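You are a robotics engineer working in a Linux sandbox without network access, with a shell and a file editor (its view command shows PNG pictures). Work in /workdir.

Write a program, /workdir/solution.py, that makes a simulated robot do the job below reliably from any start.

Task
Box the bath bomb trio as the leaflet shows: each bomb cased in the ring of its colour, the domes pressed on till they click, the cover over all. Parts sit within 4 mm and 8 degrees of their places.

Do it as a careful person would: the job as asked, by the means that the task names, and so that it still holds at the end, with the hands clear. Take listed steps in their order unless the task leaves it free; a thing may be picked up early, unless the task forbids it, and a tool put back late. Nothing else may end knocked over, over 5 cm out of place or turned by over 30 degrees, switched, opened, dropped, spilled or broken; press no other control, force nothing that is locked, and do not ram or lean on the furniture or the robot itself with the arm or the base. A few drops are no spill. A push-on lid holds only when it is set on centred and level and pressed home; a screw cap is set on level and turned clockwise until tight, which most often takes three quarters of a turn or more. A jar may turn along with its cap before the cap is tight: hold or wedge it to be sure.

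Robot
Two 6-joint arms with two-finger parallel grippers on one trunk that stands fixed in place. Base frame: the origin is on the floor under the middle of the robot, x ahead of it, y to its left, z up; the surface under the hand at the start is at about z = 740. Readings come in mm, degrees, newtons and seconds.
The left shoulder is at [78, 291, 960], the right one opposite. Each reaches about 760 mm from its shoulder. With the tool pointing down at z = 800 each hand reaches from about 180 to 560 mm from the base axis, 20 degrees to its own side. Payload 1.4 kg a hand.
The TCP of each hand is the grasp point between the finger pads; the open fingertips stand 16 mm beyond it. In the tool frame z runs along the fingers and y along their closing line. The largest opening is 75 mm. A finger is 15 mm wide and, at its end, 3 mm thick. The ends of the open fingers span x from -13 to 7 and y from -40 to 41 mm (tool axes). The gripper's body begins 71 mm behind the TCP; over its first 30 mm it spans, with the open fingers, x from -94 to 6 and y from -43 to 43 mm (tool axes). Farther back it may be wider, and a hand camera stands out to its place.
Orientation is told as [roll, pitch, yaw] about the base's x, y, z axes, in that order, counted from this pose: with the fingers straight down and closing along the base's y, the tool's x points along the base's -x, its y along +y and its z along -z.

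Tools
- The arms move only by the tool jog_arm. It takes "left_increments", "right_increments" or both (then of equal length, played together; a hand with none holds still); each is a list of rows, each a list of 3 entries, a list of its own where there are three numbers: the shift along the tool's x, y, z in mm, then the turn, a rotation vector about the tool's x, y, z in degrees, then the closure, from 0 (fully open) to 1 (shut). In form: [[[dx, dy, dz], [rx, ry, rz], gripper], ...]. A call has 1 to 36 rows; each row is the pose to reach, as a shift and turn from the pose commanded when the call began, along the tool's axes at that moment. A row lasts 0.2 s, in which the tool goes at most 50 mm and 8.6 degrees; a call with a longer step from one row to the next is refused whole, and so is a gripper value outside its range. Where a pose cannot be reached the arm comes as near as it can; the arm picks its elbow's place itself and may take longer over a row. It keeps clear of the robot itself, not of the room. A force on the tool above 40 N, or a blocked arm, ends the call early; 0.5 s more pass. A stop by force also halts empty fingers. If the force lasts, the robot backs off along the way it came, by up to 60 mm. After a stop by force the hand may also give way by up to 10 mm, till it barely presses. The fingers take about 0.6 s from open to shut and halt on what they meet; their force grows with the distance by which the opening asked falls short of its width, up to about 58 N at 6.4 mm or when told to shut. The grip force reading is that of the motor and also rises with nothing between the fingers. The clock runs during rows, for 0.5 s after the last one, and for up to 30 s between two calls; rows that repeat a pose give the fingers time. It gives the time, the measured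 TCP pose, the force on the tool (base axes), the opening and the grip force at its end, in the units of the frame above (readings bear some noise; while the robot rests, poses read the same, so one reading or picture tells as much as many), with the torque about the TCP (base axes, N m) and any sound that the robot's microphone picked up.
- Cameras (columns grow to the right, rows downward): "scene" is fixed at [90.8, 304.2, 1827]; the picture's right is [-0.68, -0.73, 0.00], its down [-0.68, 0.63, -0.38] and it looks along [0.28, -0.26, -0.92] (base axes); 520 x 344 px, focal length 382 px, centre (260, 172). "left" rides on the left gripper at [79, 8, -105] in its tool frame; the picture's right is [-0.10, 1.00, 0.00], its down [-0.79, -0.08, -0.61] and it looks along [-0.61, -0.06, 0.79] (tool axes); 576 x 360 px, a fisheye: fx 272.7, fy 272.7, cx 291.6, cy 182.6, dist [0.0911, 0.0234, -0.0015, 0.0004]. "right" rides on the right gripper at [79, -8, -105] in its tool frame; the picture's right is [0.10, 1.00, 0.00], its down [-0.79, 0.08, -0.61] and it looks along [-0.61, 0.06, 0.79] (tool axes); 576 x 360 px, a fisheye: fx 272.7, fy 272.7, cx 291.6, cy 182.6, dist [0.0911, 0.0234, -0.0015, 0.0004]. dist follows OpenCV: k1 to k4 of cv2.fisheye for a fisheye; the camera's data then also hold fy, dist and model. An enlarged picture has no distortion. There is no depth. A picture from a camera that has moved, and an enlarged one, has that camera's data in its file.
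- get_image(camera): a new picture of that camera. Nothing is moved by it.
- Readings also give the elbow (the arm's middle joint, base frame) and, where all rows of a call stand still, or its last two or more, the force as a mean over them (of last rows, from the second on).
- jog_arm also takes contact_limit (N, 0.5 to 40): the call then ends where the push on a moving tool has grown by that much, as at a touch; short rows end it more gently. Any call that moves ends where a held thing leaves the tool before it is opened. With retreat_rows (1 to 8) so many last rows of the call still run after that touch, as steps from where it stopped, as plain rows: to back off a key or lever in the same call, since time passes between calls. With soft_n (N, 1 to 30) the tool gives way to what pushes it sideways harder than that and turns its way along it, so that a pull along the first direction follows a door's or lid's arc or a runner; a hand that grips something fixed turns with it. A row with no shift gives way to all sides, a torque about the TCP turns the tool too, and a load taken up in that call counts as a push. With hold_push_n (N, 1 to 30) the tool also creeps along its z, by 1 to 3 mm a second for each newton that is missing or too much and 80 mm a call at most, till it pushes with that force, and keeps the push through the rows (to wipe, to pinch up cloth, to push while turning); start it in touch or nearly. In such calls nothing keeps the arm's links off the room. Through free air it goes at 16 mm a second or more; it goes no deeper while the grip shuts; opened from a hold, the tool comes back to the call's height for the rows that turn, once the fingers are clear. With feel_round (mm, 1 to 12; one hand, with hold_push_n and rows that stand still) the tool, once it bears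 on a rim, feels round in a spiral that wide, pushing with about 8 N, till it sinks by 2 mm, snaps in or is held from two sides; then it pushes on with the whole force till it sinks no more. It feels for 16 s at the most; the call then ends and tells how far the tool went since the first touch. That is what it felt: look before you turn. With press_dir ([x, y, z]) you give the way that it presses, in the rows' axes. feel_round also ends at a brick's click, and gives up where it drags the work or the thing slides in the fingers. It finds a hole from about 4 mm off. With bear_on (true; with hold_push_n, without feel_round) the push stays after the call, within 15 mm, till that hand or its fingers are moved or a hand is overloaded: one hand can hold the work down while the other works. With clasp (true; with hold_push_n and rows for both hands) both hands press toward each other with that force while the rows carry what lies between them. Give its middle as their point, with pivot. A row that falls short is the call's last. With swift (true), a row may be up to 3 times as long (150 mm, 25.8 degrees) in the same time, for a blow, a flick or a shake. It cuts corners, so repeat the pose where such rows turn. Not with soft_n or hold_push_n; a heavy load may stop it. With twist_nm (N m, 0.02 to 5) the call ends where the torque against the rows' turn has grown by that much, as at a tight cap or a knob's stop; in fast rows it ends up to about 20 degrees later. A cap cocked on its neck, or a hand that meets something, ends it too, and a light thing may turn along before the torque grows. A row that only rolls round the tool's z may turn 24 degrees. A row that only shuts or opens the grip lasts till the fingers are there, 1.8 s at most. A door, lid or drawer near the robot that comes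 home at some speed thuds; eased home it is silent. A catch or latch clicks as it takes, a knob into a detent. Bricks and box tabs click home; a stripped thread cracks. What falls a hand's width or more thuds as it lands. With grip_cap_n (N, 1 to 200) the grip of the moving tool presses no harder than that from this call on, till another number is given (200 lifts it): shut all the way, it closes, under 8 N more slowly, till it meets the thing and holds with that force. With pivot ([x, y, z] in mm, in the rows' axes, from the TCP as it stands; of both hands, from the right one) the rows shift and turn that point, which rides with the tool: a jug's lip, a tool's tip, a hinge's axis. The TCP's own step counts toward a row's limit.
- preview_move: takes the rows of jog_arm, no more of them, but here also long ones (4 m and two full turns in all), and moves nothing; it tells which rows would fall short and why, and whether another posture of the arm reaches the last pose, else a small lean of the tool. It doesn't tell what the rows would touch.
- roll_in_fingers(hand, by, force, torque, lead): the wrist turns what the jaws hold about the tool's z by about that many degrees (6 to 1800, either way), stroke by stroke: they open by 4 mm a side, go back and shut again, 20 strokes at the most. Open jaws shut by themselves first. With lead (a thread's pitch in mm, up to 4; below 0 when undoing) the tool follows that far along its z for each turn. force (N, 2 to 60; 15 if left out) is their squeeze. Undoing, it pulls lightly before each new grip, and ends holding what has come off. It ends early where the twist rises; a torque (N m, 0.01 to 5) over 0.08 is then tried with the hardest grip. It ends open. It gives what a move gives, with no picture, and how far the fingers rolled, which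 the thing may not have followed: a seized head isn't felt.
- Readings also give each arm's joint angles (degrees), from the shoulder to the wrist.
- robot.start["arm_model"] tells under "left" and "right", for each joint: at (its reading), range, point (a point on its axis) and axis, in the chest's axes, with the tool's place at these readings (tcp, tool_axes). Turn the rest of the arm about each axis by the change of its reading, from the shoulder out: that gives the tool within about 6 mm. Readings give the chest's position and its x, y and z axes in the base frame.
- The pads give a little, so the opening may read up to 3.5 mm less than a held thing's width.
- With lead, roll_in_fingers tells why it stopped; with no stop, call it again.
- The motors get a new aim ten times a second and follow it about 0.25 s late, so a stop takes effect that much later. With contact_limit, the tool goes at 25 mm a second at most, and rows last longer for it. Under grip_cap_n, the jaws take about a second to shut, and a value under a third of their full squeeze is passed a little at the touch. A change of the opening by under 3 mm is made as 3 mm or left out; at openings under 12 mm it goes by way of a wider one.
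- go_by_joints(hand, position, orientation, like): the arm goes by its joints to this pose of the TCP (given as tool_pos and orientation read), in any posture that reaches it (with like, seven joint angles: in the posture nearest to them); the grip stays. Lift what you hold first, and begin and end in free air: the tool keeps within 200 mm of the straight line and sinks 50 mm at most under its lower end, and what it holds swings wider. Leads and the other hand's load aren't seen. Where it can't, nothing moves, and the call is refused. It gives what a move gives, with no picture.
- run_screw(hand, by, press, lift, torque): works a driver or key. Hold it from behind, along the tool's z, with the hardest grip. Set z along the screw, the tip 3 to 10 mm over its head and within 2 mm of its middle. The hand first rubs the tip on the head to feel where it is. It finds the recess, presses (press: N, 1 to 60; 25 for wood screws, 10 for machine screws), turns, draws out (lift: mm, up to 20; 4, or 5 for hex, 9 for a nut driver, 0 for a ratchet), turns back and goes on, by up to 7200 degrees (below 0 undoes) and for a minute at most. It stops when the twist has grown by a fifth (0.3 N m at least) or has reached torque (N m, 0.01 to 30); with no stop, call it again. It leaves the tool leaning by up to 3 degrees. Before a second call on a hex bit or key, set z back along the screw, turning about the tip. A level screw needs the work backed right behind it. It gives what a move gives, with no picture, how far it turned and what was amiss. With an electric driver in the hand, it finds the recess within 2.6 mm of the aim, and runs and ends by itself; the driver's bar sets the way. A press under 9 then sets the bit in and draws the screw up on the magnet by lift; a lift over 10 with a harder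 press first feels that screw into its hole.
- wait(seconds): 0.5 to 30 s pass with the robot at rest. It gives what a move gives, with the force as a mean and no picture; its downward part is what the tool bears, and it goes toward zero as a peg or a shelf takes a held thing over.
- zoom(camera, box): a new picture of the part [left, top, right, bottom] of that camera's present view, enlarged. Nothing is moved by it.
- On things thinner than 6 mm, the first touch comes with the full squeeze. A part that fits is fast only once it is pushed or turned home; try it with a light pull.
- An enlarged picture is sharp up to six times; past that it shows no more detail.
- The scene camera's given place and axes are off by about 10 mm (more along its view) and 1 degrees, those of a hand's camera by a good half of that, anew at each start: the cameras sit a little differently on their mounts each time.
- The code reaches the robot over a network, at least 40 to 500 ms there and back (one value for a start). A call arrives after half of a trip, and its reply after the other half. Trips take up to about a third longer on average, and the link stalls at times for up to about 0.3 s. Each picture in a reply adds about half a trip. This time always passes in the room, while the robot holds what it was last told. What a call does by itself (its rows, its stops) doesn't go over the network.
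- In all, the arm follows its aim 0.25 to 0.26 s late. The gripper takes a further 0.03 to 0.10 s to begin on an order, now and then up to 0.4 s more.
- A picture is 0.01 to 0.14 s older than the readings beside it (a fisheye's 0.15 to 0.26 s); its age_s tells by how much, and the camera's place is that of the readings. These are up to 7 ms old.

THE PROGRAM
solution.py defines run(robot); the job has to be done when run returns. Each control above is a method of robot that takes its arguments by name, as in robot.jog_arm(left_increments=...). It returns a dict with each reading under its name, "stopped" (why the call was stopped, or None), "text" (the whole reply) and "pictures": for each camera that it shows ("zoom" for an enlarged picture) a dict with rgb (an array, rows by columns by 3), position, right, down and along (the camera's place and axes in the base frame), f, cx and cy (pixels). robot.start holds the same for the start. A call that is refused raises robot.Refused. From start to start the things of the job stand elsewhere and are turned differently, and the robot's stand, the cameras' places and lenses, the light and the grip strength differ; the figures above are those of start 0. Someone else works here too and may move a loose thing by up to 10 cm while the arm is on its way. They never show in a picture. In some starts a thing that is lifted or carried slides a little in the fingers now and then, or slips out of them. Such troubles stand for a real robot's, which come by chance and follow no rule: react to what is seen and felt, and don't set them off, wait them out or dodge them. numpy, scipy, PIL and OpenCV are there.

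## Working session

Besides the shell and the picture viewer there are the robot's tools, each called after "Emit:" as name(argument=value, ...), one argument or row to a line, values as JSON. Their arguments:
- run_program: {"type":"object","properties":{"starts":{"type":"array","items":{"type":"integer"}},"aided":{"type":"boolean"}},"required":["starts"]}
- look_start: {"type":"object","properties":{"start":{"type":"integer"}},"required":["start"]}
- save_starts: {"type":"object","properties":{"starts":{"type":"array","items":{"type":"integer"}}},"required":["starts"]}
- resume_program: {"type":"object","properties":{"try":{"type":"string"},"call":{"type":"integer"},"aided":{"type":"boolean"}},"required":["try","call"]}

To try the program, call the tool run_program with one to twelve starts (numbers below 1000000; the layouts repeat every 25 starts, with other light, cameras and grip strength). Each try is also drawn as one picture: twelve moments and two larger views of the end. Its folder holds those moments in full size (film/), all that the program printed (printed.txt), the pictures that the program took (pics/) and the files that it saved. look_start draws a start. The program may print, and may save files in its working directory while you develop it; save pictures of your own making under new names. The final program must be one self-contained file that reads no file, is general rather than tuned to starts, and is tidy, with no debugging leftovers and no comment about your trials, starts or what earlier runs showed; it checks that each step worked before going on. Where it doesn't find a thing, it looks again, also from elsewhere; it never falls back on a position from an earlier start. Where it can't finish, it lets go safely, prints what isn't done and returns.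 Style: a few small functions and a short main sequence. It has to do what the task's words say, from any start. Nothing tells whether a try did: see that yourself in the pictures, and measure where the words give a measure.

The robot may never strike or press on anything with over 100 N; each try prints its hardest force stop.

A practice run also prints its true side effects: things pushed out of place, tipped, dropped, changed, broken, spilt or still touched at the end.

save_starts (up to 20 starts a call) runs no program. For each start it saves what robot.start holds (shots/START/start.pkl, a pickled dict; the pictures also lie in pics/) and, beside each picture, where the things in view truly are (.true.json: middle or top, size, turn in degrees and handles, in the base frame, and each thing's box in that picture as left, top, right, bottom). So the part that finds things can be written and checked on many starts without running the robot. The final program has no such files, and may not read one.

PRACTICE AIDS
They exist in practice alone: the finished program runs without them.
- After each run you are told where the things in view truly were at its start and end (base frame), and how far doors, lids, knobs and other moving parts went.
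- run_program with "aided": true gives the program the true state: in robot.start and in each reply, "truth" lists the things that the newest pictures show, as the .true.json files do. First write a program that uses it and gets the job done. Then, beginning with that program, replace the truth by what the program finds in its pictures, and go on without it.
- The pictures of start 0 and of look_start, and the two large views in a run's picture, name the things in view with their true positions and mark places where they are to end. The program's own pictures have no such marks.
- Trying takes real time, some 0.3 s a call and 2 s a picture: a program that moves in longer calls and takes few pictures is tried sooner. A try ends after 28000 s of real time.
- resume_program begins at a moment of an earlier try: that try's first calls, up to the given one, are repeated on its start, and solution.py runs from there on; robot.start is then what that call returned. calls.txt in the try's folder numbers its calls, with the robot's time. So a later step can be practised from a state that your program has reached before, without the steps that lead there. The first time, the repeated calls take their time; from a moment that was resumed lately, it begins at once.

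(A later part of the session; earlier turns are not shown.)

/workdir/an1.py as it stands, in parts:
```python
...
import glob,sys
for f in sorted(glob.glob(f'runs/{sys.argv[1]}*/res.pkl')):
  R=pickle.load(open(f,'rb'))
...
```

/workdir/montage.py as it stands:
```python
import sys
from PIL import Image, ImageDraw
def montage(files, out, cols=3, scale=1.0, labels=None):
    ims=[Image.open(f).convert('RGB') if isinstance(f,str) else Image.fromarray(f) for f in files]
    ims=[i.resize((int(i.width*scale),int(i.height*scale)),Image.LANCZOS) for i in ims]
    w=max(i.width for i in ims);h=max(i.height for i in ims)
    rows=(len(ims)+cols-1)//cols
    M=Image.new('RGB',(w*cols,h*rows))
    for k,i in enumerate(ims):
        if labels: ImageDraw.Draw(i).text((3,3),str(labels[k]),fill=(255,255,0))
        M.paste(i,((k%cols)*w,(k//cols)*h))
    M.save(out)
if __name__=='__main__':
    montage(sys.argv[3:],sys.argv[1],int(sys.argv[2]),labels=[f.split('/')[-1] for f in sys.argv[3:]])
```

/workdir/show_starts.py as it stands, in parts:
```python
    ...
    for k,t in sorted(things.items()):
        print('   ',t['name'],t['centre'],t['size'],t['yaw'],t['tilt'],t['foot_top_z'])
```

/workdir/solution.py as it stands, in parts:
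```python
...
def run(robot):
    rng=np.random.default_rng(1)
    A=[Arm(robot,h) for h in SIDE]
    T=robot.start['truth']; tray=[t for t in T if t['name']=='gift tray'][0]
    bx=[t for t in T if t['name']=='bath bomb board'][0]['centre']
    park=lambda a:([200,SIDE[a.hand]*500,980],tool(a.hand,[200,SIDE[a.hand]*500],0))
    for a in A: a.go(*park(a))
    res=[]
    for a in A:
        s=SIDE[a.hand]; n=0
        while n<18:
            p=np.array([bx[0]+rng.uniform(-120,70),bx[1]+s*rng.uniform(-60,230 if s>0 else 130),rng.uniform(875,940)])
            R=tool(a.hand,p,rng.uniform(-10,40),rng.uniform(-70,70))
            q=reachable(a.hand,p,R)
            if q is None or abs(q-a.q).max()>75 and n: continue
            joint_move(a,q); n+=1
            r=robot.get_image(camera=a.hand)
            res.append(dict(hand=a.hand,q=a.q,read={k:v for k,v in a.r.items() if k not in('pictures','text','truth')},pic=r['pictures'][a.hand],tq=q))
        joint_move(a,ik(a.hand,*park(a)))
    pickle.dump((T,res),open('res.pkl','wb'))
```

```bash
cd /workdir; python3 - <<'E'
from montage import montage
import pickle
T,res=pickle.load(open('runs/008_start8/res.pkl','rb'))
montage([r['pic']['rgb'] for r in res[::3]],'v/m.png',3)
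E
```

```text
(no output)
```

View /workdir/v/m.png

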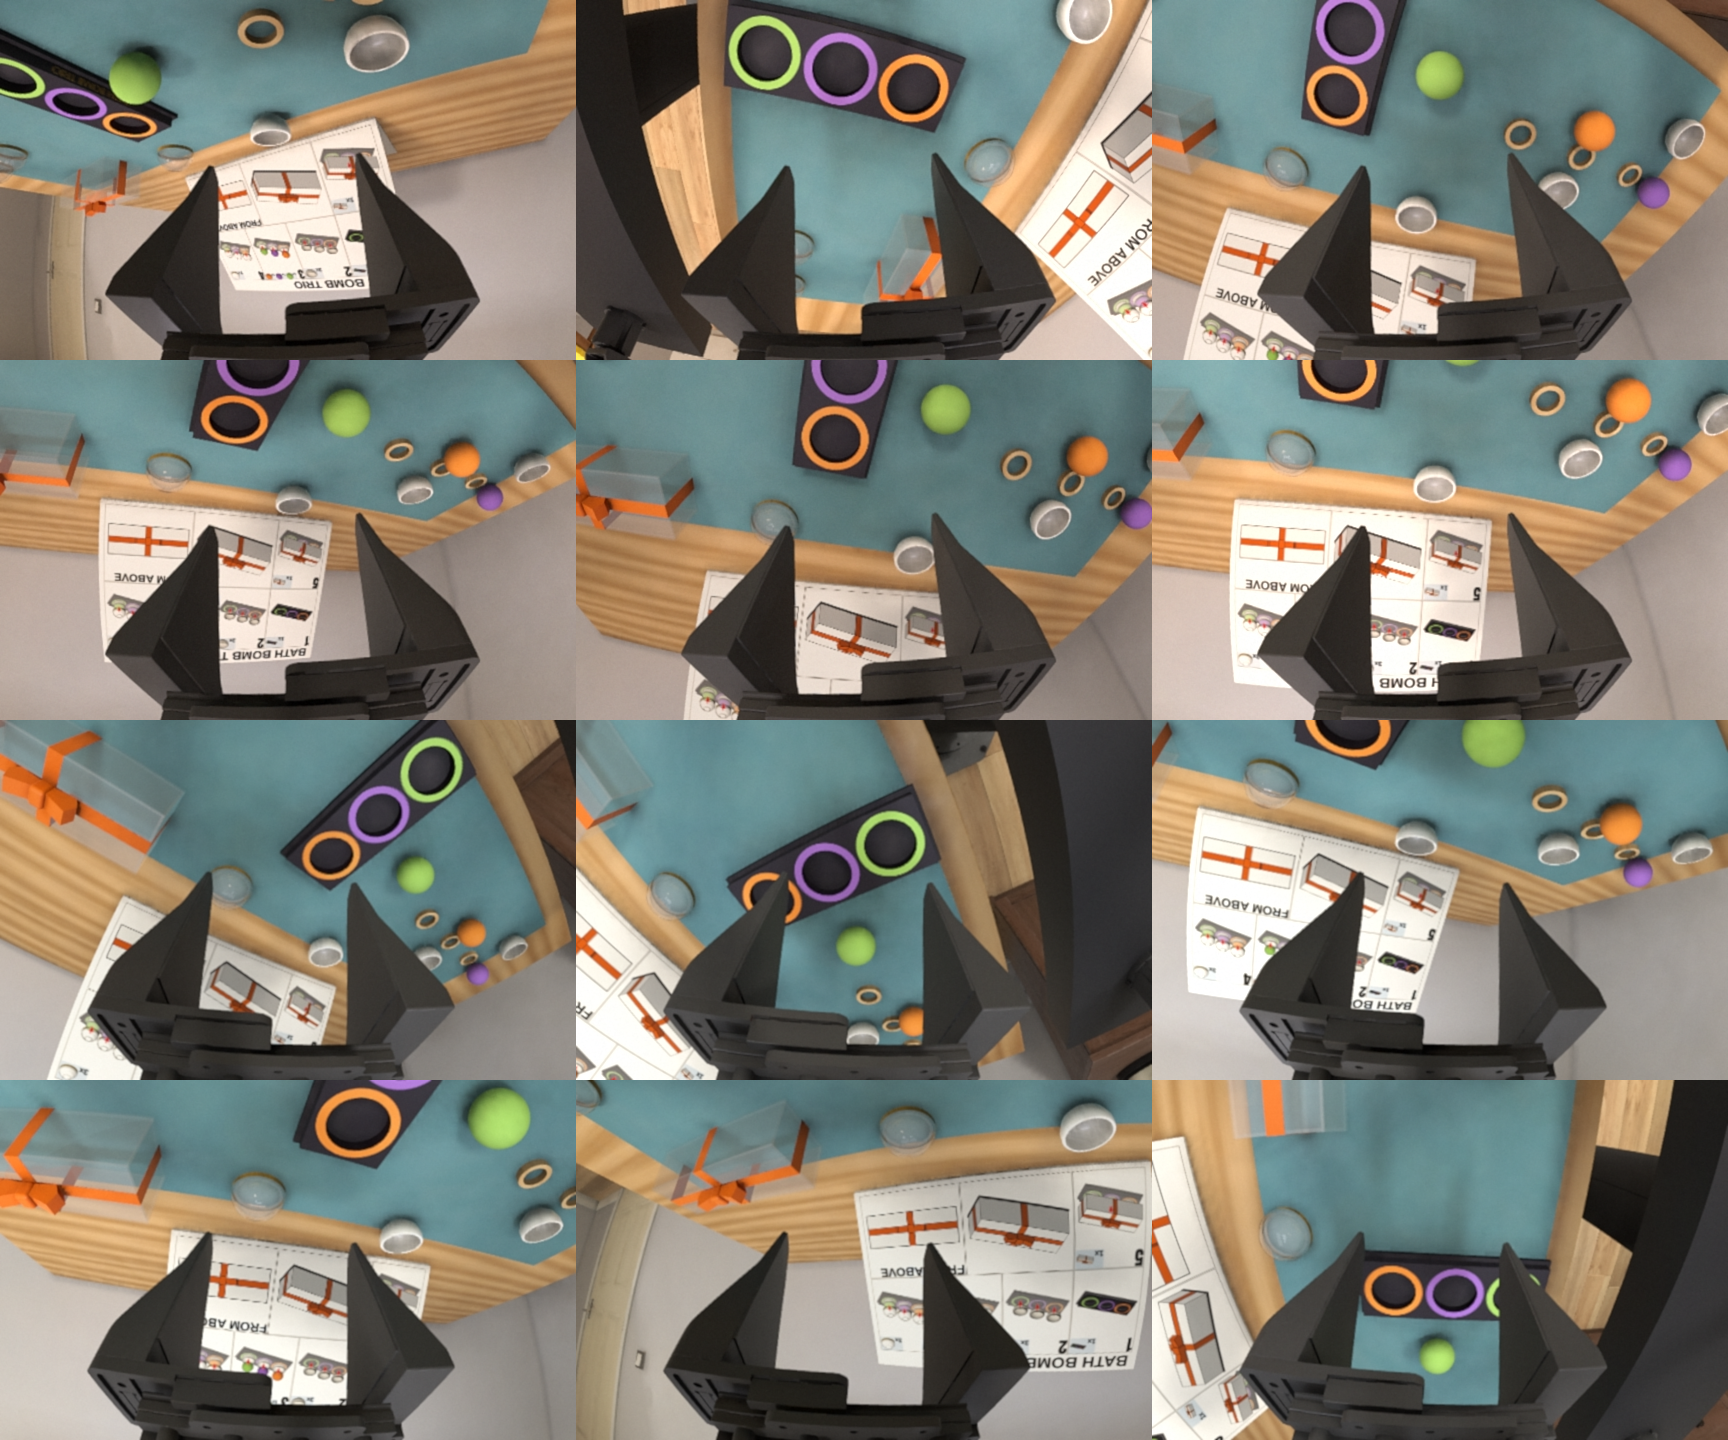

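```bash
cd /workdir; cat > cam.py <<'E'
import numpy as np,cv2
from scipy.ndimage import map_coordinates
from kin import *
class View:
    def __init__(s,pic,p=None,R=None):
        s.pic=pic; s.rgb=pic['rgb']; s.fish='dist' in pic and pic.get('model')=='fisheye'
        s.p=np.array(pic['position'],float) if p is None else p
        if R is None:
            U,_,V=np.linalg.svd(np.array([pic['right'],pic['down'],pic['along']],float).T); R=U@V
        s.R=R; s.f=pic['f']; s.c=np.array([pic['cx'],pic['cy']])
    def projc(s,X):
        r=np.hypot(X[...,0],X[...,1])+1e-9
        if s.fish:
            t=np.arctan2(r,X[...,2]); k=s.pic['dist']; t2=t*t
            m=t*(1+t2*(k[0]+t2*(k[1]+t2*(k[2]+t2*k[3]))))/r
        else: m=1/np.maximum(X[...,2],1e-3)
        return X[...,:2]*m[...,None]*s.f+s.c+OFF
    def proj(s,X): return s.projc((np.asarray(X)-s.p)@s.R)
    def rayc(s,uv):
        x=(np.asarray(uv,float)-s.c-OFF)/s.f; d=np.linalg.norm(x,axis=-1)+1e-12
        if s.fish:
            k=s.pic['dist']; T=np.linspace(0,1.6,400); t2=T*T
            t=np.interp(d,T*(1+t2*(k[0]+t2*(k[1]+t2*(k[2]+t2*k[3])))),T)
        else: t=np.arctan(d)
        return np.concatenate([x*(np.sin(t)/d)[...,None],np.cos(t)[...,None]],-1)
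    def ray(s,uv): return s.rayc(uv)@s.R.T
OFF=-0.5
def circle(c,r,n=48,axis=(0,0,1)):
    a=np.array(axis,float); a/=np.linalg.norm(a); u=np.cross([0,1,0] if abs(a[1])<.9 else [1,0,0],a); u/=np.linalg.norm(u); v=np.cross(a,u)
    t=np.linspace(0,2*np.pi,n,endpoint=False)[:,None]
    return np.asarray(c)+r*(np.cos(t)*u+np.sin(t)*v)
def sphere(c,r,eye,n=48):
    d=np.asarray(c)-eye; D=np.linalg.norm(d)
    return circle(c-d*r*r/D**2,r*np.sqrt(1-r*r/D**2),n,d)
def draw(v,curves,scale=2,col=(255,0,255)):
    im=cv2.resize(v.rgb,None,fx=scale,fy=scale,interpolation=cv2.INTER_CUBIC)
    for X in curves:
        for p in (v.proj(X)+.5)*scale-.5:
            if abs(p).max()<5000: cv2.circle(im,(int(round(p[0])),int(round(p[1]))),1 if scale>1 else 0,col,-1)
    return im
E
cat > geo1.py <<'E'
from cam import *
import json
from PIL import Image
from scipy.optimize import least_squares
pic=json.load(open('runs/003_start22/pics/006_zoom.json')); pic['rgb']=np.array(Image.open('runs/003_start22/tray.png'))
v=View(pic)
h=cv2.cvtColor(v.rgb,cv2.COLOR_RGB2HSV).astype(float)
for name,lo,hi in(('g',35,55),('p',125,150),('o',8,18)):
    m=((h[...,0]>lo)&(h[...,0]<hi)&(h[...,1]>80)&(h[...,2]>95)).astype(np.uint8)
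    cs,hier=cv2.findContours(m,cv2.RETR_CCOMP,cv2.CHAIN_APPROX_NONE)
    for c in cs:
        if len(c)<150: continue
        d=v.ray(c[:,0].astype(float)); P=v.p+d*((764-v.p[2])/d[:,2])[:,None]
        r=least_squares(lambda x:np.hypot(P[:,0]-x[0],P[:,1]-x[1])-x[2],[*P[:,:2].mean(0),28],loss='cauchy',f_scale=.3)
        print(name,r.x.round(2),np.median(abs(r.fun)).round(2))
E
python3 geo1.py
```

```text
g [ 461.55 -116.68   27.18] 2.94
g [ 540.45 -146.9    30.98] 0.22
g [ 540.46 -146.84   24.58] 0.16
p [540.85 -80.7   30.62] 0.32
p [540.91 -80.51  24.96] 0.21
o [541.17 -14.49  24.47] 6.13
o [495.23 -82.56 162.4 ] 4.92
```

```bash
cd /workdir; cat > pnp.py <<'E'
from cam import *
import pickle,glob,sys
from scipy.optimize import least_squares
np.set_printoptions(precision=2,suppress=True,linewidth=200)
def model(T,eye):
    C=[]
    for t in T:
        c=np.array(t['centre'])
        if t['name']=='gift tray':
            u=rz(t['yaw'])[:,0]
            for k in(-1,0,1):
                for r,s in((31,1),(24.7,-1)): C.append((circle([*(c+66*k*u)[:2],764],r),s))
        if t['name']=='small bath bomb':
            c=c.copy(); c[2]=t['foot_top_z'][0]+22.5; C.append((sphere(c,22.5,eye),1))
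    return C
def sat(v):
    a=cv2.GaussianBlur(v.rgb.astype(np.float32),(0,0),.7)
    return np.maximum(a[...,0],np.minimum(a[...,0]*1.6,a[...,1]))-a.min(-1)*.8
def edges(v,S,C,w):
    out=[]
    for X,s in C:
        uv=v.proj(X); t=np.roll(uv,-1,0)-np.roll(uv,1,0); n=np.c_[t[:,1],-t[:,0]]; n/=np.linalg.norm(n,axis=1)[:,None]
        n*=np.sign(((uv-uv.mean(0))*n).sum())*s
        k=np.arange(-w-1,w+1.01,.25); P=uv[:,None]+n[:,None]*k[:,None]
        prof=map_coordinates(S,[P[...,1],P[...,0]],order=1,cval=np.nan)
        g=prof[:,:-8]-prof[:,8:]; g=np.nan_to_num(g); i=g.argmax(1); ok=(g.max(1)>15)&(i>0)&(i<g.shape[1]-1)
        out.append((X[ok],(uv+n*k[4:-4][i][:,None])[ok],n[ok]))
    return [np.concatenate(x) for x in zip(*out)]
def solve(pic,T):
    v=View(pic); S=sat(v); p0,R0=v.p.copy(),v.R.copy()
    C=model(T,v.p)
    inner=np.concatenate([(c[0]-c[0].mean(0))*(1-.1*c[1])+c[0].mean(0) for c in C])[::3]; outer=np.concatenate([(c[0]-c[0].mean(0))*(1+.2*c[1])+c[0].mean(0) for c in C])[::3]
    best=(-1e9,)
    Sb=cv2.GaussianBlur(S,(0,0),1.5)
    for a in np.arange(-8,8.1,.7):
      for b in np.arange(-8,8.1,.7):
        for c in np.arange(-6,6.1,1.5):
            v.R=R0@Rot.from_rotvec([a,b,c],degrees=True).as_matrix()
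            A=v.proj(inner);B=v.proj(outer)
            sc=np.nansum(map_coordinates(Sb,A.T[::-1],order=0,cval=np.nan)-map_coordinates(Sb,B.T[::-1],order=0,cval=np.nan))
            if sc>best[0]: best=(sc,v.R)
    v.R=best[1]
    for w in (4,3,3,2,1.5,1.5):
        X,uv,n=edges(v,S,model(T,v.p),w)
        if len(X)<120: return None
        p1,R1=v.p.copy(),v.R.copy()
        def f(x):
            v.p=p1+x[:3]; v.R=R1@Rot.from_rotvec(x[3:],degrees=True).as_matrix()
            return np.r_[((v.proj(X)-uv)*n).sum(1),(v.p-p0)/50]
        r=least_squares(f,np.zeros(6),loss='cauchy',f_scale=.5); f(r.x)
    cov=np.linalg.inv(r.jac.T@r.jac)
    return v,len(X),np.median(abs(r.fun)),np.sqrt(np.diag(cov))
if __name__=='__main__':
  for f in sorted(glob.glob(f'runs/{sys.argv[1]}*/res.pkl')):
    T,res=pickle.load(open(f,'rb')); out=[]
    for e in res:
        s=solve(e['pic'],T)
        if s is None: continue
        v,n,med,sd=s; v0=View(e['pic'])
        Rt=fk(e['hand'],e['q'])[1]
        out.append(dict(hand=e['hand'],q=e['q'],p=v.p,R=v.R,p0=v0.p,R0=v0.R,n=n,med=med,sd=sd,tq=e['tq']))
        if 'start8' in f: print(e['hand'][0],e['q'].round(0),'dp',v.p-v0.p,'dR(tool)',Rot.from_matrix(Rt.T@v.R@v0.R.T@Rt).as_rotvec(degrees=True),n,round(med,2),sd.max().round(1))
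    pickle.dump(out,open(f.replace('res.pkl','pnp.pkl'),'wb'))
E
time python3 pnp.py 008
```

```text
l [ -8.  -6. 137.  16.  71. -27.] dp [ 4.14 -2.43 -5.54] dR(tool) [-0.6   0.44  0.55] 247 0.52 2.1
l [  4.   6. 115.  52.  74. -66.] dp [14.75 -0.46 -9.37] dR(tool) [0.68 0.31 1.91] 277 0.53 3.0
l [ 14.  12. 113.  30.  75. -28.] dp [ 5.03 -1.02 -6.8 ] dR(tool) [-0.62  0.56  1.09] 293 0.6 1.7
l [ 40.  34.  79.  67.  90. -30.] dp [ 3.65 -7.85 -8.79] dR(tool) [-1.9   1.66  0.83] 244 0.45 4.7
l [15. 24. 89. 69. 88. 39.] dp [ 8.83 -1.14 -2.37] dR(tool) [-2.32  1.28  0.77] 260 0.46 2.7
l [  3. -31. 141.  36.  87.  -4.] dp [ 2.84  4.07 -0.53] dR(tool) [-0.94  0.28  0.56] 337 0.51 1.3
l [ 48.  15. 102.  45. 110.  48.] dp [ 0.75  3.4  -0.95] dR(tool) [-0.56  0.05  1.24] 216 0.48 2.9
l [ 44.  10. 109.  51. 119.  70.] dp [1.85 2.42 0.88] dR(tool) [-0.78  0.17  1.21] 221 0.49 2.2
l [ 27.   0. 113.  55.  92.  12.] dp [6.62 1.22 0.9 ] dR(tool) [-1.2   0.9   0.62] 353 0.52 1.9
l [ 28. -19. 131.  53. 118.  61.] dp [3.1  3.22 4.53] dR(tool) [-0.87  0.41  1.29] 216 0.47 2.1
l [25. 36. 71. 73. 90. 42.] dp [12.3   1.27 -3.25] dR(tool) [-2.03  2.12  0.63] 238 0.5 5.2
l [  9.  -4. 129.  47.  86. -23.] dp [ 2.04  2.31 -0.45] dR(tool) [-1.28  0.27  0.48] 259 0.5 1.4
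l [37. 26. 87. 60. 94. 30.] dp [11.83  3.96  2.64] dR(tool) [-0.32  2.5   0.91] 226 0.41 3.1
l [ 46.   9. 116.  30. 104.  28.] dp [ 3.24  3.81 -0.3 ] dR(tool) [-0.78  0.46  1.4 ] 166 0.41 2.0
l [ 33.  -6. 128.  34.  88.  -6.] dp [ 6.63  1.3  -2.79] dR(tool) [-1.18  0.51  0.76] 291 0.51 2.0
r [42. 43. 58. 71. 90.  7.] dp [-0.98  1.69 -9.03] dR(tool) [-1.32  2.33  1.07] 325 0.52 1.8
r [ 47.  25.  84.  50.  70. -41.] dp [ -1.52  -6.42 -10.62] dR(tool) [-2.34  2.    2.18] 325 0.53 1.7
r [43. 38. 64. 53. 90. -0.] dp [ -3.2   -2.31 -10.74] dR(tool) [-1.24  2.26  1.51] 199 0.45 2.0
r [58. 54. 46. 82. 90. -1.] dp [ 1.84 -3.39 -8.13] dR(tool) [-1.16  1.67  1.21] 297 0.5 2.1
r [ 42.  15. 102.  38.  89.  -3.] dp [-0.85  0.26 -5.63] dR(tool) [-1.28  2.78  1.37] 361 0.72 1.8
r [ 60.  42.  69.  35. 110.  28.] dp [7.52 0.27 4.77] dR(tool) [-0.39  6.54  0.94] 124 0.29 1.9
r [ 49.   4. 118.  29.  88.  -4.] dp [ 3.85  3.31 -2.27] dR(tool) [-0.88  3.9   0.75] 288 0.5 3.1
r [ 48.  21. 100.  48. 102.  49.] dp [12.49 -4.33 -0.37] dR(tool) [-0.26  3.64 -0.31] 255 0.5 1.7
r [ 59.  36.  80.  48. 101.  33.] dp [ 4.75 -3.01 -1.45] dR(tool) [-0.16  3.58  0.67] 306 0.52 1.6
r [ 54.  35.  84.  37.  80. -20.] dp [-1.06 -7.75 -9.28] dR(tool) [-1.71  2.36  1.69] 288 0.4 1.0
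r [ 49.  51.  52.  83.  96. -39.] dp [-2.72 -0.47 -8.28] dR(tool) [-1.8   1.87  1.86] 228 0.49 3.9
r [ 64.  36.  69.  50. 101.  22.] dp [ 6.27 -1.97  5.79] dR(tool) [-0.68  5.15  1.54] 233 0.49 2.6
r [ 59.  22. 101.  25.  97.  11.] dp [ 3.79 -5.84 -4.81] dR(tool) [-0.93  3.45  1.13] 291 0.52 1.1
real	1m43.489s
user	1m43.244s
sys	0m0.348s
```

```bash
cd /workdir; cat > pnp2.py <<'E'
from pnp import *
import cam
def model2(T,eye):
    C=[]
    for t in T:
        c=np.array(t['centre'])
        if t['name']=='gift tray':
            u=rz(t['yaw'])[:,0]
            for k in(-1,0,1):
                for r,s,kind in((31,1,0),(24.7,-1,1)): C.append((circle([*(c+66*k*u)[:2],764],r),s,kind,c))
        if t['name']=='small bath bomb':
            c=c.copy(); c[2]=t['foot_top_z'][0]+22.5; C.append((sphere(c,22.5,eye),1,2,c))
    return C
for f in sorted(glob.glob(f'runs/008*/res.pkl')):
    T,res=pickle.load(open(f,'rb')); out=pickle.load(open(f.replace('res.pkl','pnp.pkl'),'rb'))
    ims=[];B=[]
    for o in out:
        e=[e for e in res if e['hand']==o['hand'] and (e['q']==o['q']).all()][0]
        v=View(e['pic'],o['p'],o['R']); S=sat(v)
        for it in range(3):
            C=model2(T,v.p); E=[edges(v,S,[c[:2]],2) for c in C]
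            X,uv,n=[np.concatenate(x) for x in zip(*E)]; kind=np.concatenate([[c[2]]*len(x[0]) for c,x in zip(C,E)]).astype(int)
            p1,R1=v.p.copy(),v.R.copy()
            def fn(x):
                v.p=p1+x[:3]; v.R=R1@Rot.from_rotvec(x[3:6],degrees=True).as_matrix()
                return np.r_[((v.proj(X)-uv)*n).sum(1)+x[6:][kind],x[6:]*.01,(x[7]-x[6])*3,(x[8]-x[6])*3]
            r=least_squares(fn,np.zeros(9),loss='cauchy',f_scale=.3); fn(r.x)
        cov=np.linalg.inv(r.jac.T@r.jac)[:6,:6]
        o.update(p=v.p,R=v.R,cov=cov,med=np.median(abs(r.fun))); B.append(np.r_[r.x[6:],o['med']])
        ims.append(draw(v,[c[0] for c in C]))
    print(f,len(out),np.median(B,0))
    pickle.dump(out,open(f.replace('res.pkl','pnp2.pkl'),'wb'))
from montage import montage
montage(ims[2:20:5],'v/m.png',2)
E
python3 pnp2.py
```

```text
runs/008_start12/res.pkl 35 [0.2  0.87 0.14 0.19]
runs/008_start16/res.pkl 35 [0.28 0.95 0.3  0.17]
runs/008_start7/res.pkl 33 [ 0.19  0.73 -0.25  0.2 ]
runs/008_start8/res.pkl 28 [ 0.55  0.89 -0.59  0.19]
```

View /workdir/v/m.png

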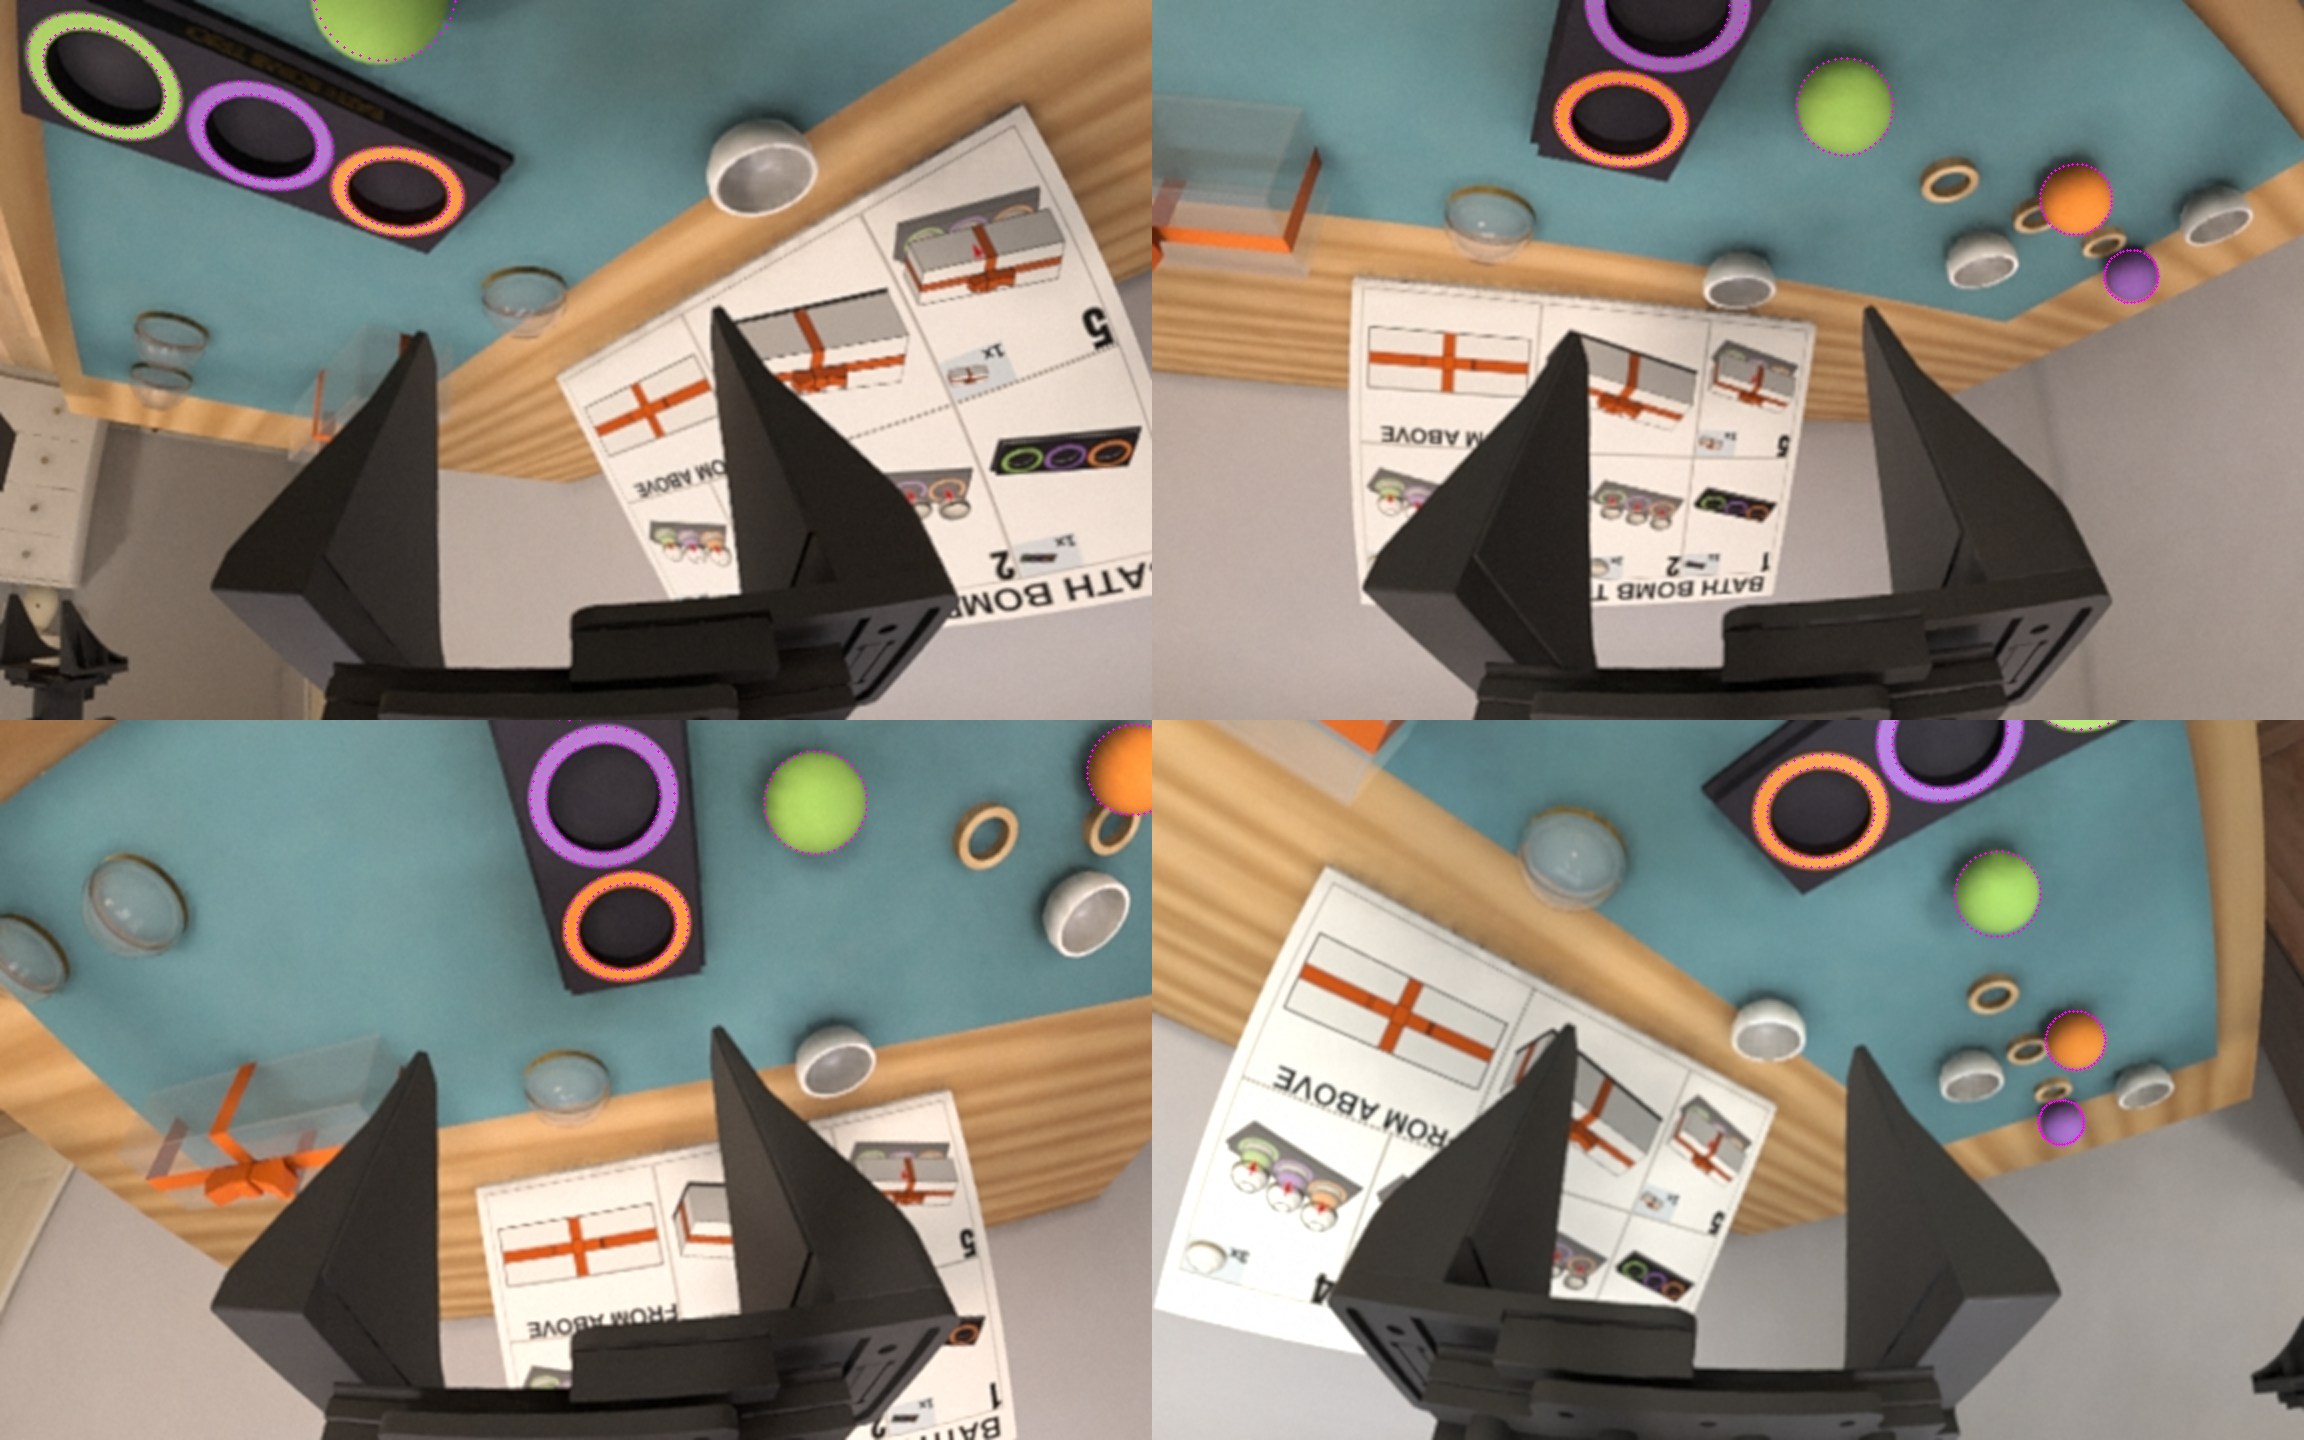

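```bash
cd /workdir; cat > fitk.py <<'E'
from cam import *
import pickle,glob
from scipy.optimize import least_squares
np.set_printoptions(precision=2,suppress=True,linewidth=220)
G=[]
for f in sorted(glob.glob('runs/008*/pnp2.pkl')):
    o=pickle.load(open(f,'rb')); T,res=pickle.load(open(f.replace('pnp2','res'),'rb'))
    for h in SIDE:
        g=[e for e in o if e['hand']==h]
        Q=[e['q'] for e in res if e['hand']==h]
        for e in g:
            i=[k for k,q in enumerate(Q) if (q==e['q']).all()][0]
            e['dir']=np.sign(Q[i]-Q[i-1]) if i else np.zeros(6)
            p,R=fk(h,e['q']); e['cp']=R.T@(e['p0']-p); e['cR']=R.T@e['R0']
            e['W']=np.linalg.cholesky(np.linalg.inv(e['cov']+np.diag([.7,.7,.7,.1,.1,.1])**2)).T
        cp=np.mean([e['cp'] for e in g],0); cR=Rot.from_matrix([e['cR'] for e in g]).mean().as_matrix()
        print(f[5:16],h,cp,np.std([e['cp'] for e in g],0),Rot.from_matrix(cR).as_rotvec(degrees=True))
        G.append((f,h,g,cp,cR))
def torque(h,q):
    p,R,P,A=fk(h,q,True)
    pts=[(P[1]+P[2])/2,(P[2]+P[3])/2,(P[3]+P[4])/2,P[4]+R@[0,0,20],p+R@[-40,0,-90]]
    first=[1,2,3,4,5]; m=[1.3,.9,.46,.35,.8]
    return np.array([sum(mk*9.81e-3*np.cross(x-P[j],[0,0,-1])@A[j] for x,mk,f in zip(pts,m,first) if f>=j) for j in range(6)])
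for _,h,g,_,_ in G:
    for e in g: e['tau']=torque(h,e['q'])
def resid(h,e,cp,cR,dq,m):
    p,R=fk(h,e['q']+dq)
    pc=p+R@(cp+m[:3]); Rc=R@cR@Rot.from_rotvec(m[3:],degrees=True).as_matrix()
    return np.r_[pc-e['p'],Rot.from_matrix(e['R'].T@Rc).as_rotvec(degrees=True)]
if __name__=='__main__':
  for name,basis,pri in [('offset',lambda e:[np.ones(6)],[3]),('+flex',lambda e:[np.ones(6),e['tau']],[3,2]),('+flex+dir',lambda e:[np.ones(6),e['tau'],e['dir']],[3,2,1]),('+flex+sign',lambda e:[np.ones(6),e['tau'],np.tanh(e['tau']/.05)],[3,2,1]),('+gain',lambda e:[np.ones(6),e['tau'],(e['q']-[0,20,90,50,90,0])/50],[3,2,1])]:
    print(name)
    for f,h,g,cp,cR in G:
        n=len(pri)
        def fn(x):
            return np.r_[np.concatenate([e['W']@resid(h,e,cp,cR,(x[6:].reshape(n,6)*basis(e)).sum(0),x[:6]) for e in g]),x[:6]/[4,4,4,.7,.7,.7],x[6:]/np.repeat(pri,6)]
        r=least_squares(fn,np.zeros(6+6*n),loss='soft_l1')
        print(' ',f[9:16],h[0],'rms %.2f'%np.sqrt(np.mean(r.fun[:len(g)*6]**2)),*r.x.reshape(-1,6))
E
python3 fitk.py
```

```text
008_start12 left [  79.02    8.21 -104.99] [0.31 0.21 0.26] [-28.54 -31.4   91.72]
008_start12 right [  79.55   -7.67 -105.74] [0.22 0.35 0.15] [-30.58 -27.78  81.02]
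008_start16 left [  78.93    7.35 -104.93] [0.31 0.22 0.13] [-28.45 -31.37  91.73]
008_start16 right [  78.05   -7.42 -104.55] [0.23 0.32 0.26] [-30.56 -27.71  81.07]
008_start7/ left [  79.06    8.29 -105.1 ] [0.31 0.19 0.28] [-28.4  -31.43  91.88]
008_start7/ right [  79.69   -7.71 -105.61] [0.29 0.42 0.14] [-30.52 -27.78  81.21]
008_start8/ left [  79.47    8.26 -105.29] [0.32 0.3  0.18] [-28.46 -31.42  91.77]
008_start8/ right [  79.6    -8.24 -105.85] [0.25 0.31 0.24] [-30.54 -27.78  81.06]
offset
  start12 l rms 2.61 [-7.53 -2.8  -2.74  0.11  0.37  0.61] [-0.34  2.39 -2.26  2.66  0.1  -0.56]
  start12 r rms 1.83 [ 1.47  1.35 -9.52  0.34  0.03  0.09] [ 1.03  0.64  0.78 -2.97  2.92  5.47]
  start16 l rms 3.36 [-2.97 -4.76  4.23  0.13 -0.02  0.32] [-0.22  2.57 -2.53  3.18  2.11 -0.91]
  start16 r rms 1.57 [  5.55  -1.61 -12.7    0.05   0.34   0.27] [-0.24  0.55  0.8  -2.57 -2.39 -1.5 ]
  start7/ l rms 8.25 [-14.48   1.2   10.08   0.13   0.25  -0.01] [-1.51  3.74 -2.58  5.05  0.24  1.24]
  start7/ r rms 2.54 [-1.72  2.27  5.47 -0.33  0.04 -0.15] [-0.44  1.79 -0.7   0.59  1.47 -0.24]
  start8/ l rms 1.81 [ 0.54  1.37  0.14 -0.1   0.55  0.3 ] [ 0.27  0.83 -0.16 -0.41  0.75 -0.67]
  start8/ r rms 2.23 [ 0.51  0.84 -0.62  0.29  0.98  0.54] [-0.62  1.37  0.21  0.56 -0.16  0.85]
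+flex
  start12 l rms 2.41 [-6.06 -2.43 -1.61  0.23  0.37  0.57] [-0.31  3.12 -7.16  3.23  0.12 -0.57] [ 0.   -0.06  0.74 -0.05 -0.75 -0.02]
  start12 r rms 1.73 [ 2.05  2.04 -3.99  0.21 -0.1  -0.05] [ 1.01 -1.08  3.46 -2.86  2.81  5.47] [ 0.    0.09 -0.47  1.05  1.75  0.  ]
  start16 l rms 3.10 [-1.97 -3.15  4.87  0.41  0.07  0.34] [-0.06  3.3  -7.09  3.41  2.01 -0.8 ] [ 0.   -0.05  0.73 -0.13 -1.73 -0.02]
  start16 r rms 1.36 [ 5.2  -1.51 -4.39  0.05  0.39  0.31] [-0.01 -2.1   0.39 -2.09 -1.96 -1.31] [-0.    0.14  0.14  0.73  2.33  0.01]
  start7/ l rms 8.06 [-12.22   1.68   7.79   0.29  -0.1   -0.34] [ -1.36   5.99 -12.96   5.87   0.85   1.44] [-0.   -0.16  1.69 -1.15 -1.92 -0.01]
  start7/ r rms 2.28 [-1.63 -0.04  8.05 -0.41 -0.02 -0.  ] [-0.04  2.65 -3.85  1.05  1.58  0.02] [ 0.   -0.09  0.48  0.23 -0.38  0.03]
  start8/ l rms 1.72 [ 0.45  0.81  0.9  -0.01  0.58  0.37] [ 0.24  0.07 -0.31 -0.38  0.75 -0.68] [ 0.    0.09  0.02  0.32 -0.17  0.  ]
  start8/ r rms 1.93 [0.73 1.43 4.43 0.08 1.04 0.47] [-0.71  1.37 -0.91  0.98 -0.11  0.9 ] [ 0.   -0.03  0.12  0.89  2.21  0.  ]
+flex+dir
  start12 l rms 2.38 [-6.15 -2.16 -1.87  0.36  0.25  0.42] [-0.3   2.38 -6.66  2.9   0.21 -0.62] [-0.    0.02  0.68  0.13 -1.21 -0.01] [-0.02 -0.21  0.04  0.11 -0.13 -0.08]
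  start12 r rms 1.67 [ 2.    2.29 -4.94  0.26 -0.    0.  ] [ 1.02 -0.97  4.88 -3.15  2.97  5.52] [ 0.    0.08 -0.69  1.13  1.7   0.  ] [ 0.03 -0.13 -0.19 -0.06  0.04 -0.02]
  start16 l rms 3.06 [-3.23 -2.99  3.87  0.62  0.03  0.28] [ 0.06  2.8  -5.47  2.8   2.15 -0.69] [-0.   -0.02  0.54  0.12 -2.03 -0.01] [-0.06 -0.09  0.03  0.04  0.02 -0.15]
  start16 r rms 1.35 [ 5.21 -1.58 -4.39  0.03  0.42  0.34] [ 0.01 -2.07  0.45 -2.15 -1.92 -1.29] [0.   0.13 0.14 0.81 2.26 0.01] [-0.02 -0.04 -0.08  0.01 -0.03  0.02]
  start7/ l rms 8.32 [-13.02   1.68   4.5    0.38  -0.1   -0.34] [ -1.33   5.67 -15.42   5.28   0.96   1.5 ] [-0.   -0.12  2.27 -1.69 -2.98 -0.01] [-0.11 -0.08  0.12  0.24 -0.2  -0.08]
  start7/ r rms 2.23 [-1.79  0.76  6.5  -0.41  0.38  0.21] [-0.11  2.8  -1.53  0.6   1.88  0.04] [-0.   -0.11  0.13  0.56 -1.06  0.02] [-0.01 -0.25 -0.42 -0.13 -0.11  0.02]
  start8/ l rms 1.66 [0.63 0.67 1.4  0.07 0.56 0.38] [ 0.21 -0.03 -0.29 -0.25  0.73 -0.72] [ 0.    0.09  0.    0.25 -0.42  0.  ] [ 0.07  0.09  0.06 -0.05 -0.04 -0.07]
  start8/ r rms 1.85 [0.7  1.41 6.13 0.08 1.09 0.48] [-0.79  1.01 -1.6   1.24 -0.17  0.85] [ 0.   -0.01  0.24  0.61  1.25 -0.  ] [ 0.05  0.15  0.17 -0.15 -0.2   0.08]
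+flex+sign
  start12 l rms 2.38 [-5.89 -2.4  -2.    0.33  0.35  0.55] [-0.27  2.96 -6.74  3.09  0.16 -0.56] [ 0.   -0.06  0.73 -0.17  0.08 -0.02] [-0.    0.24 -0.32  0.06 -0.26 -0.08]
  start12 r rms 1.70 [ 1.9   1.95 -3.8   0.21 -0.11 -0.06] [ 1.02 -1.01  3.34 -2.93  2.81  5.48] [ 0.    0.09 -0.48  0.97  3.88  0.01] [ 0.   -0.11  0.26  0.09 -0.23  0.03]
  start16 l rms 3.01 [-1.14 -2.43  6.48  0.45  0.03  0.25] [ 0.07  2.82 -7.13  3.49  2.18 -0.69] [ 0.   -0.03  0.75 -0.34  0.6  -0.01] [-0.    0.23 -0.32  0.36 -0.55 -0.05]
  start16 r rms 1.36 [ 5.35 -1.43 -4.36  0.09  0.42  0.32] [-0.01 -1.96  0.43 -2.08 -1.92 -1.29] [0.   0.14 0.11 0.67 1.82 0.01] [ 0.   -0.19  0.05  0.08  0.09  0.04]
  start7/ l rms 8.06 [-12.1    1.62   7.96   0.26  -0.11  -0.35] [ -1.35   5.75 -13.08   6.35   0.85   1.46] [ 0.   -0.16  1.75 -1.07 -1.19 -0.01] [ 0.    0.31 -0.34 -0.43 -0.15 -0.06]
  start7/ r rms 2.26 [-1.66  0.12  9.21 -0.4   0.06  0.05] [-0.04  2.2  -3.7   1.22  1.65  0.03] [-0.   -0.08  0.5  -0.15 -0.27  0.03] [-0.    0.2  -0.27  0.24 -0.    0.13]
  start8/ l rms 1.70 [0.5  0.94 0.72 0.01 0.57 0.35] [ 0.29  0.09 -0.42 -0.44  0.81 -0.64] [-0.    0.09  0.06  0.17  0.51  0.  ] [ 0.    0.01 -0.05  0.08 -0.17  0.01]
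  start8/ r rms 1.92 [1.   1.55 4.74 0.09 1.11 0.48] [-0.74  1.17 -0.73  1.01 -0.07  0.91] [ 0.   -0.03  0.09  0.73  2.15  0.  ] [ 0.    0.12 -0.08  0.16  0.    0.01]
+gain
  start12 l rms 1.99 [-3.72 -3.27 -1.25  0.26  0.37  0.67] [ 0.17 -0.21 -8.29  4.25  0.05 -0.5 ] [ 0.    0.44  0.65  0.03 -0.13 -0.02] [-1.3  -1.52  1.67  1.08  0.2  -0.26]
  start12 r rms 1.44 [-0.07  2.34 -6.11  0.27 -0.01  0.01] [ 1.33  3.03  2.03 -3.37  2.84  5.44] [-0.   -0.32 -0.14  0.15  0.17  0.01] [-0.44 -0.05 -2.   -1.29 -0.88 -0.07]
  start16 l rms 2.53 [-1.04 -2.48  3.25  0.47  0.24  0.45] [  0.84   1.74 -14.26   4.96   1.99  -0.47] [-0.    0.28  1.81 -3.22 -0.35 -0.03] [-1.45 -0.76  1.18 -1.81  0.36 -0.2 ]
  start16 r rms 1.09 [ 5.71 -0.89 -5.3  -0.2   0.46  0.29] [ 0.66  0.53  0.64 -2.19 -1.98 -1.41] [ 0.   -0.1   0.04  0.64  1.16 -0.  ] [-0.75 -0.05 -1.27 -0.81 -0.69  0.17]
  start7/ l rms 7.88 [-10.69   0.76   7.85   0.36  -0.12  -0.28] [ -0.62   3.23 -13.95   5.36   0.75   1.45] [-0.    0.19  1.71  1.25 -0.4  -0.01] [-1.06  0.61  2.87  3.88  0.73 -0.16]
  start7/ r rms 1.90 [-2.84  0.79  2.01 -0.21  0.13  0.04] [ 0.24  5.55  0.49 -1.06  1.62 -0.02] [-0.   -0.42 -0.08  1.73 -0.57  0.02] [-0.78 -0.17 -1.8   0.36  0.27 -0.25]
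  start8/ l rms 1.62 [0.67 0.97 2.03 0.07 0.6  0.36] [ 0.38 -1.26 -0.93 -0.11  0.8  -0.6 ] [0.   0.28 0.03 0.43 0.19 0.01] [-0.11 -0.2   0.84  0.55  0.23 -0.05]
  start8/ r rms 1.67 [-0.63  1.69  1.22  0.48  0.89  0.41] [-0.32  3.36  0.22 -0.44 -0.37  0.78] [-0.   -0.27  0.1   1.06  0.19  0.  ] [-0.49 -0.46 -1.62 -0.41 -0.7  -0.39]
```

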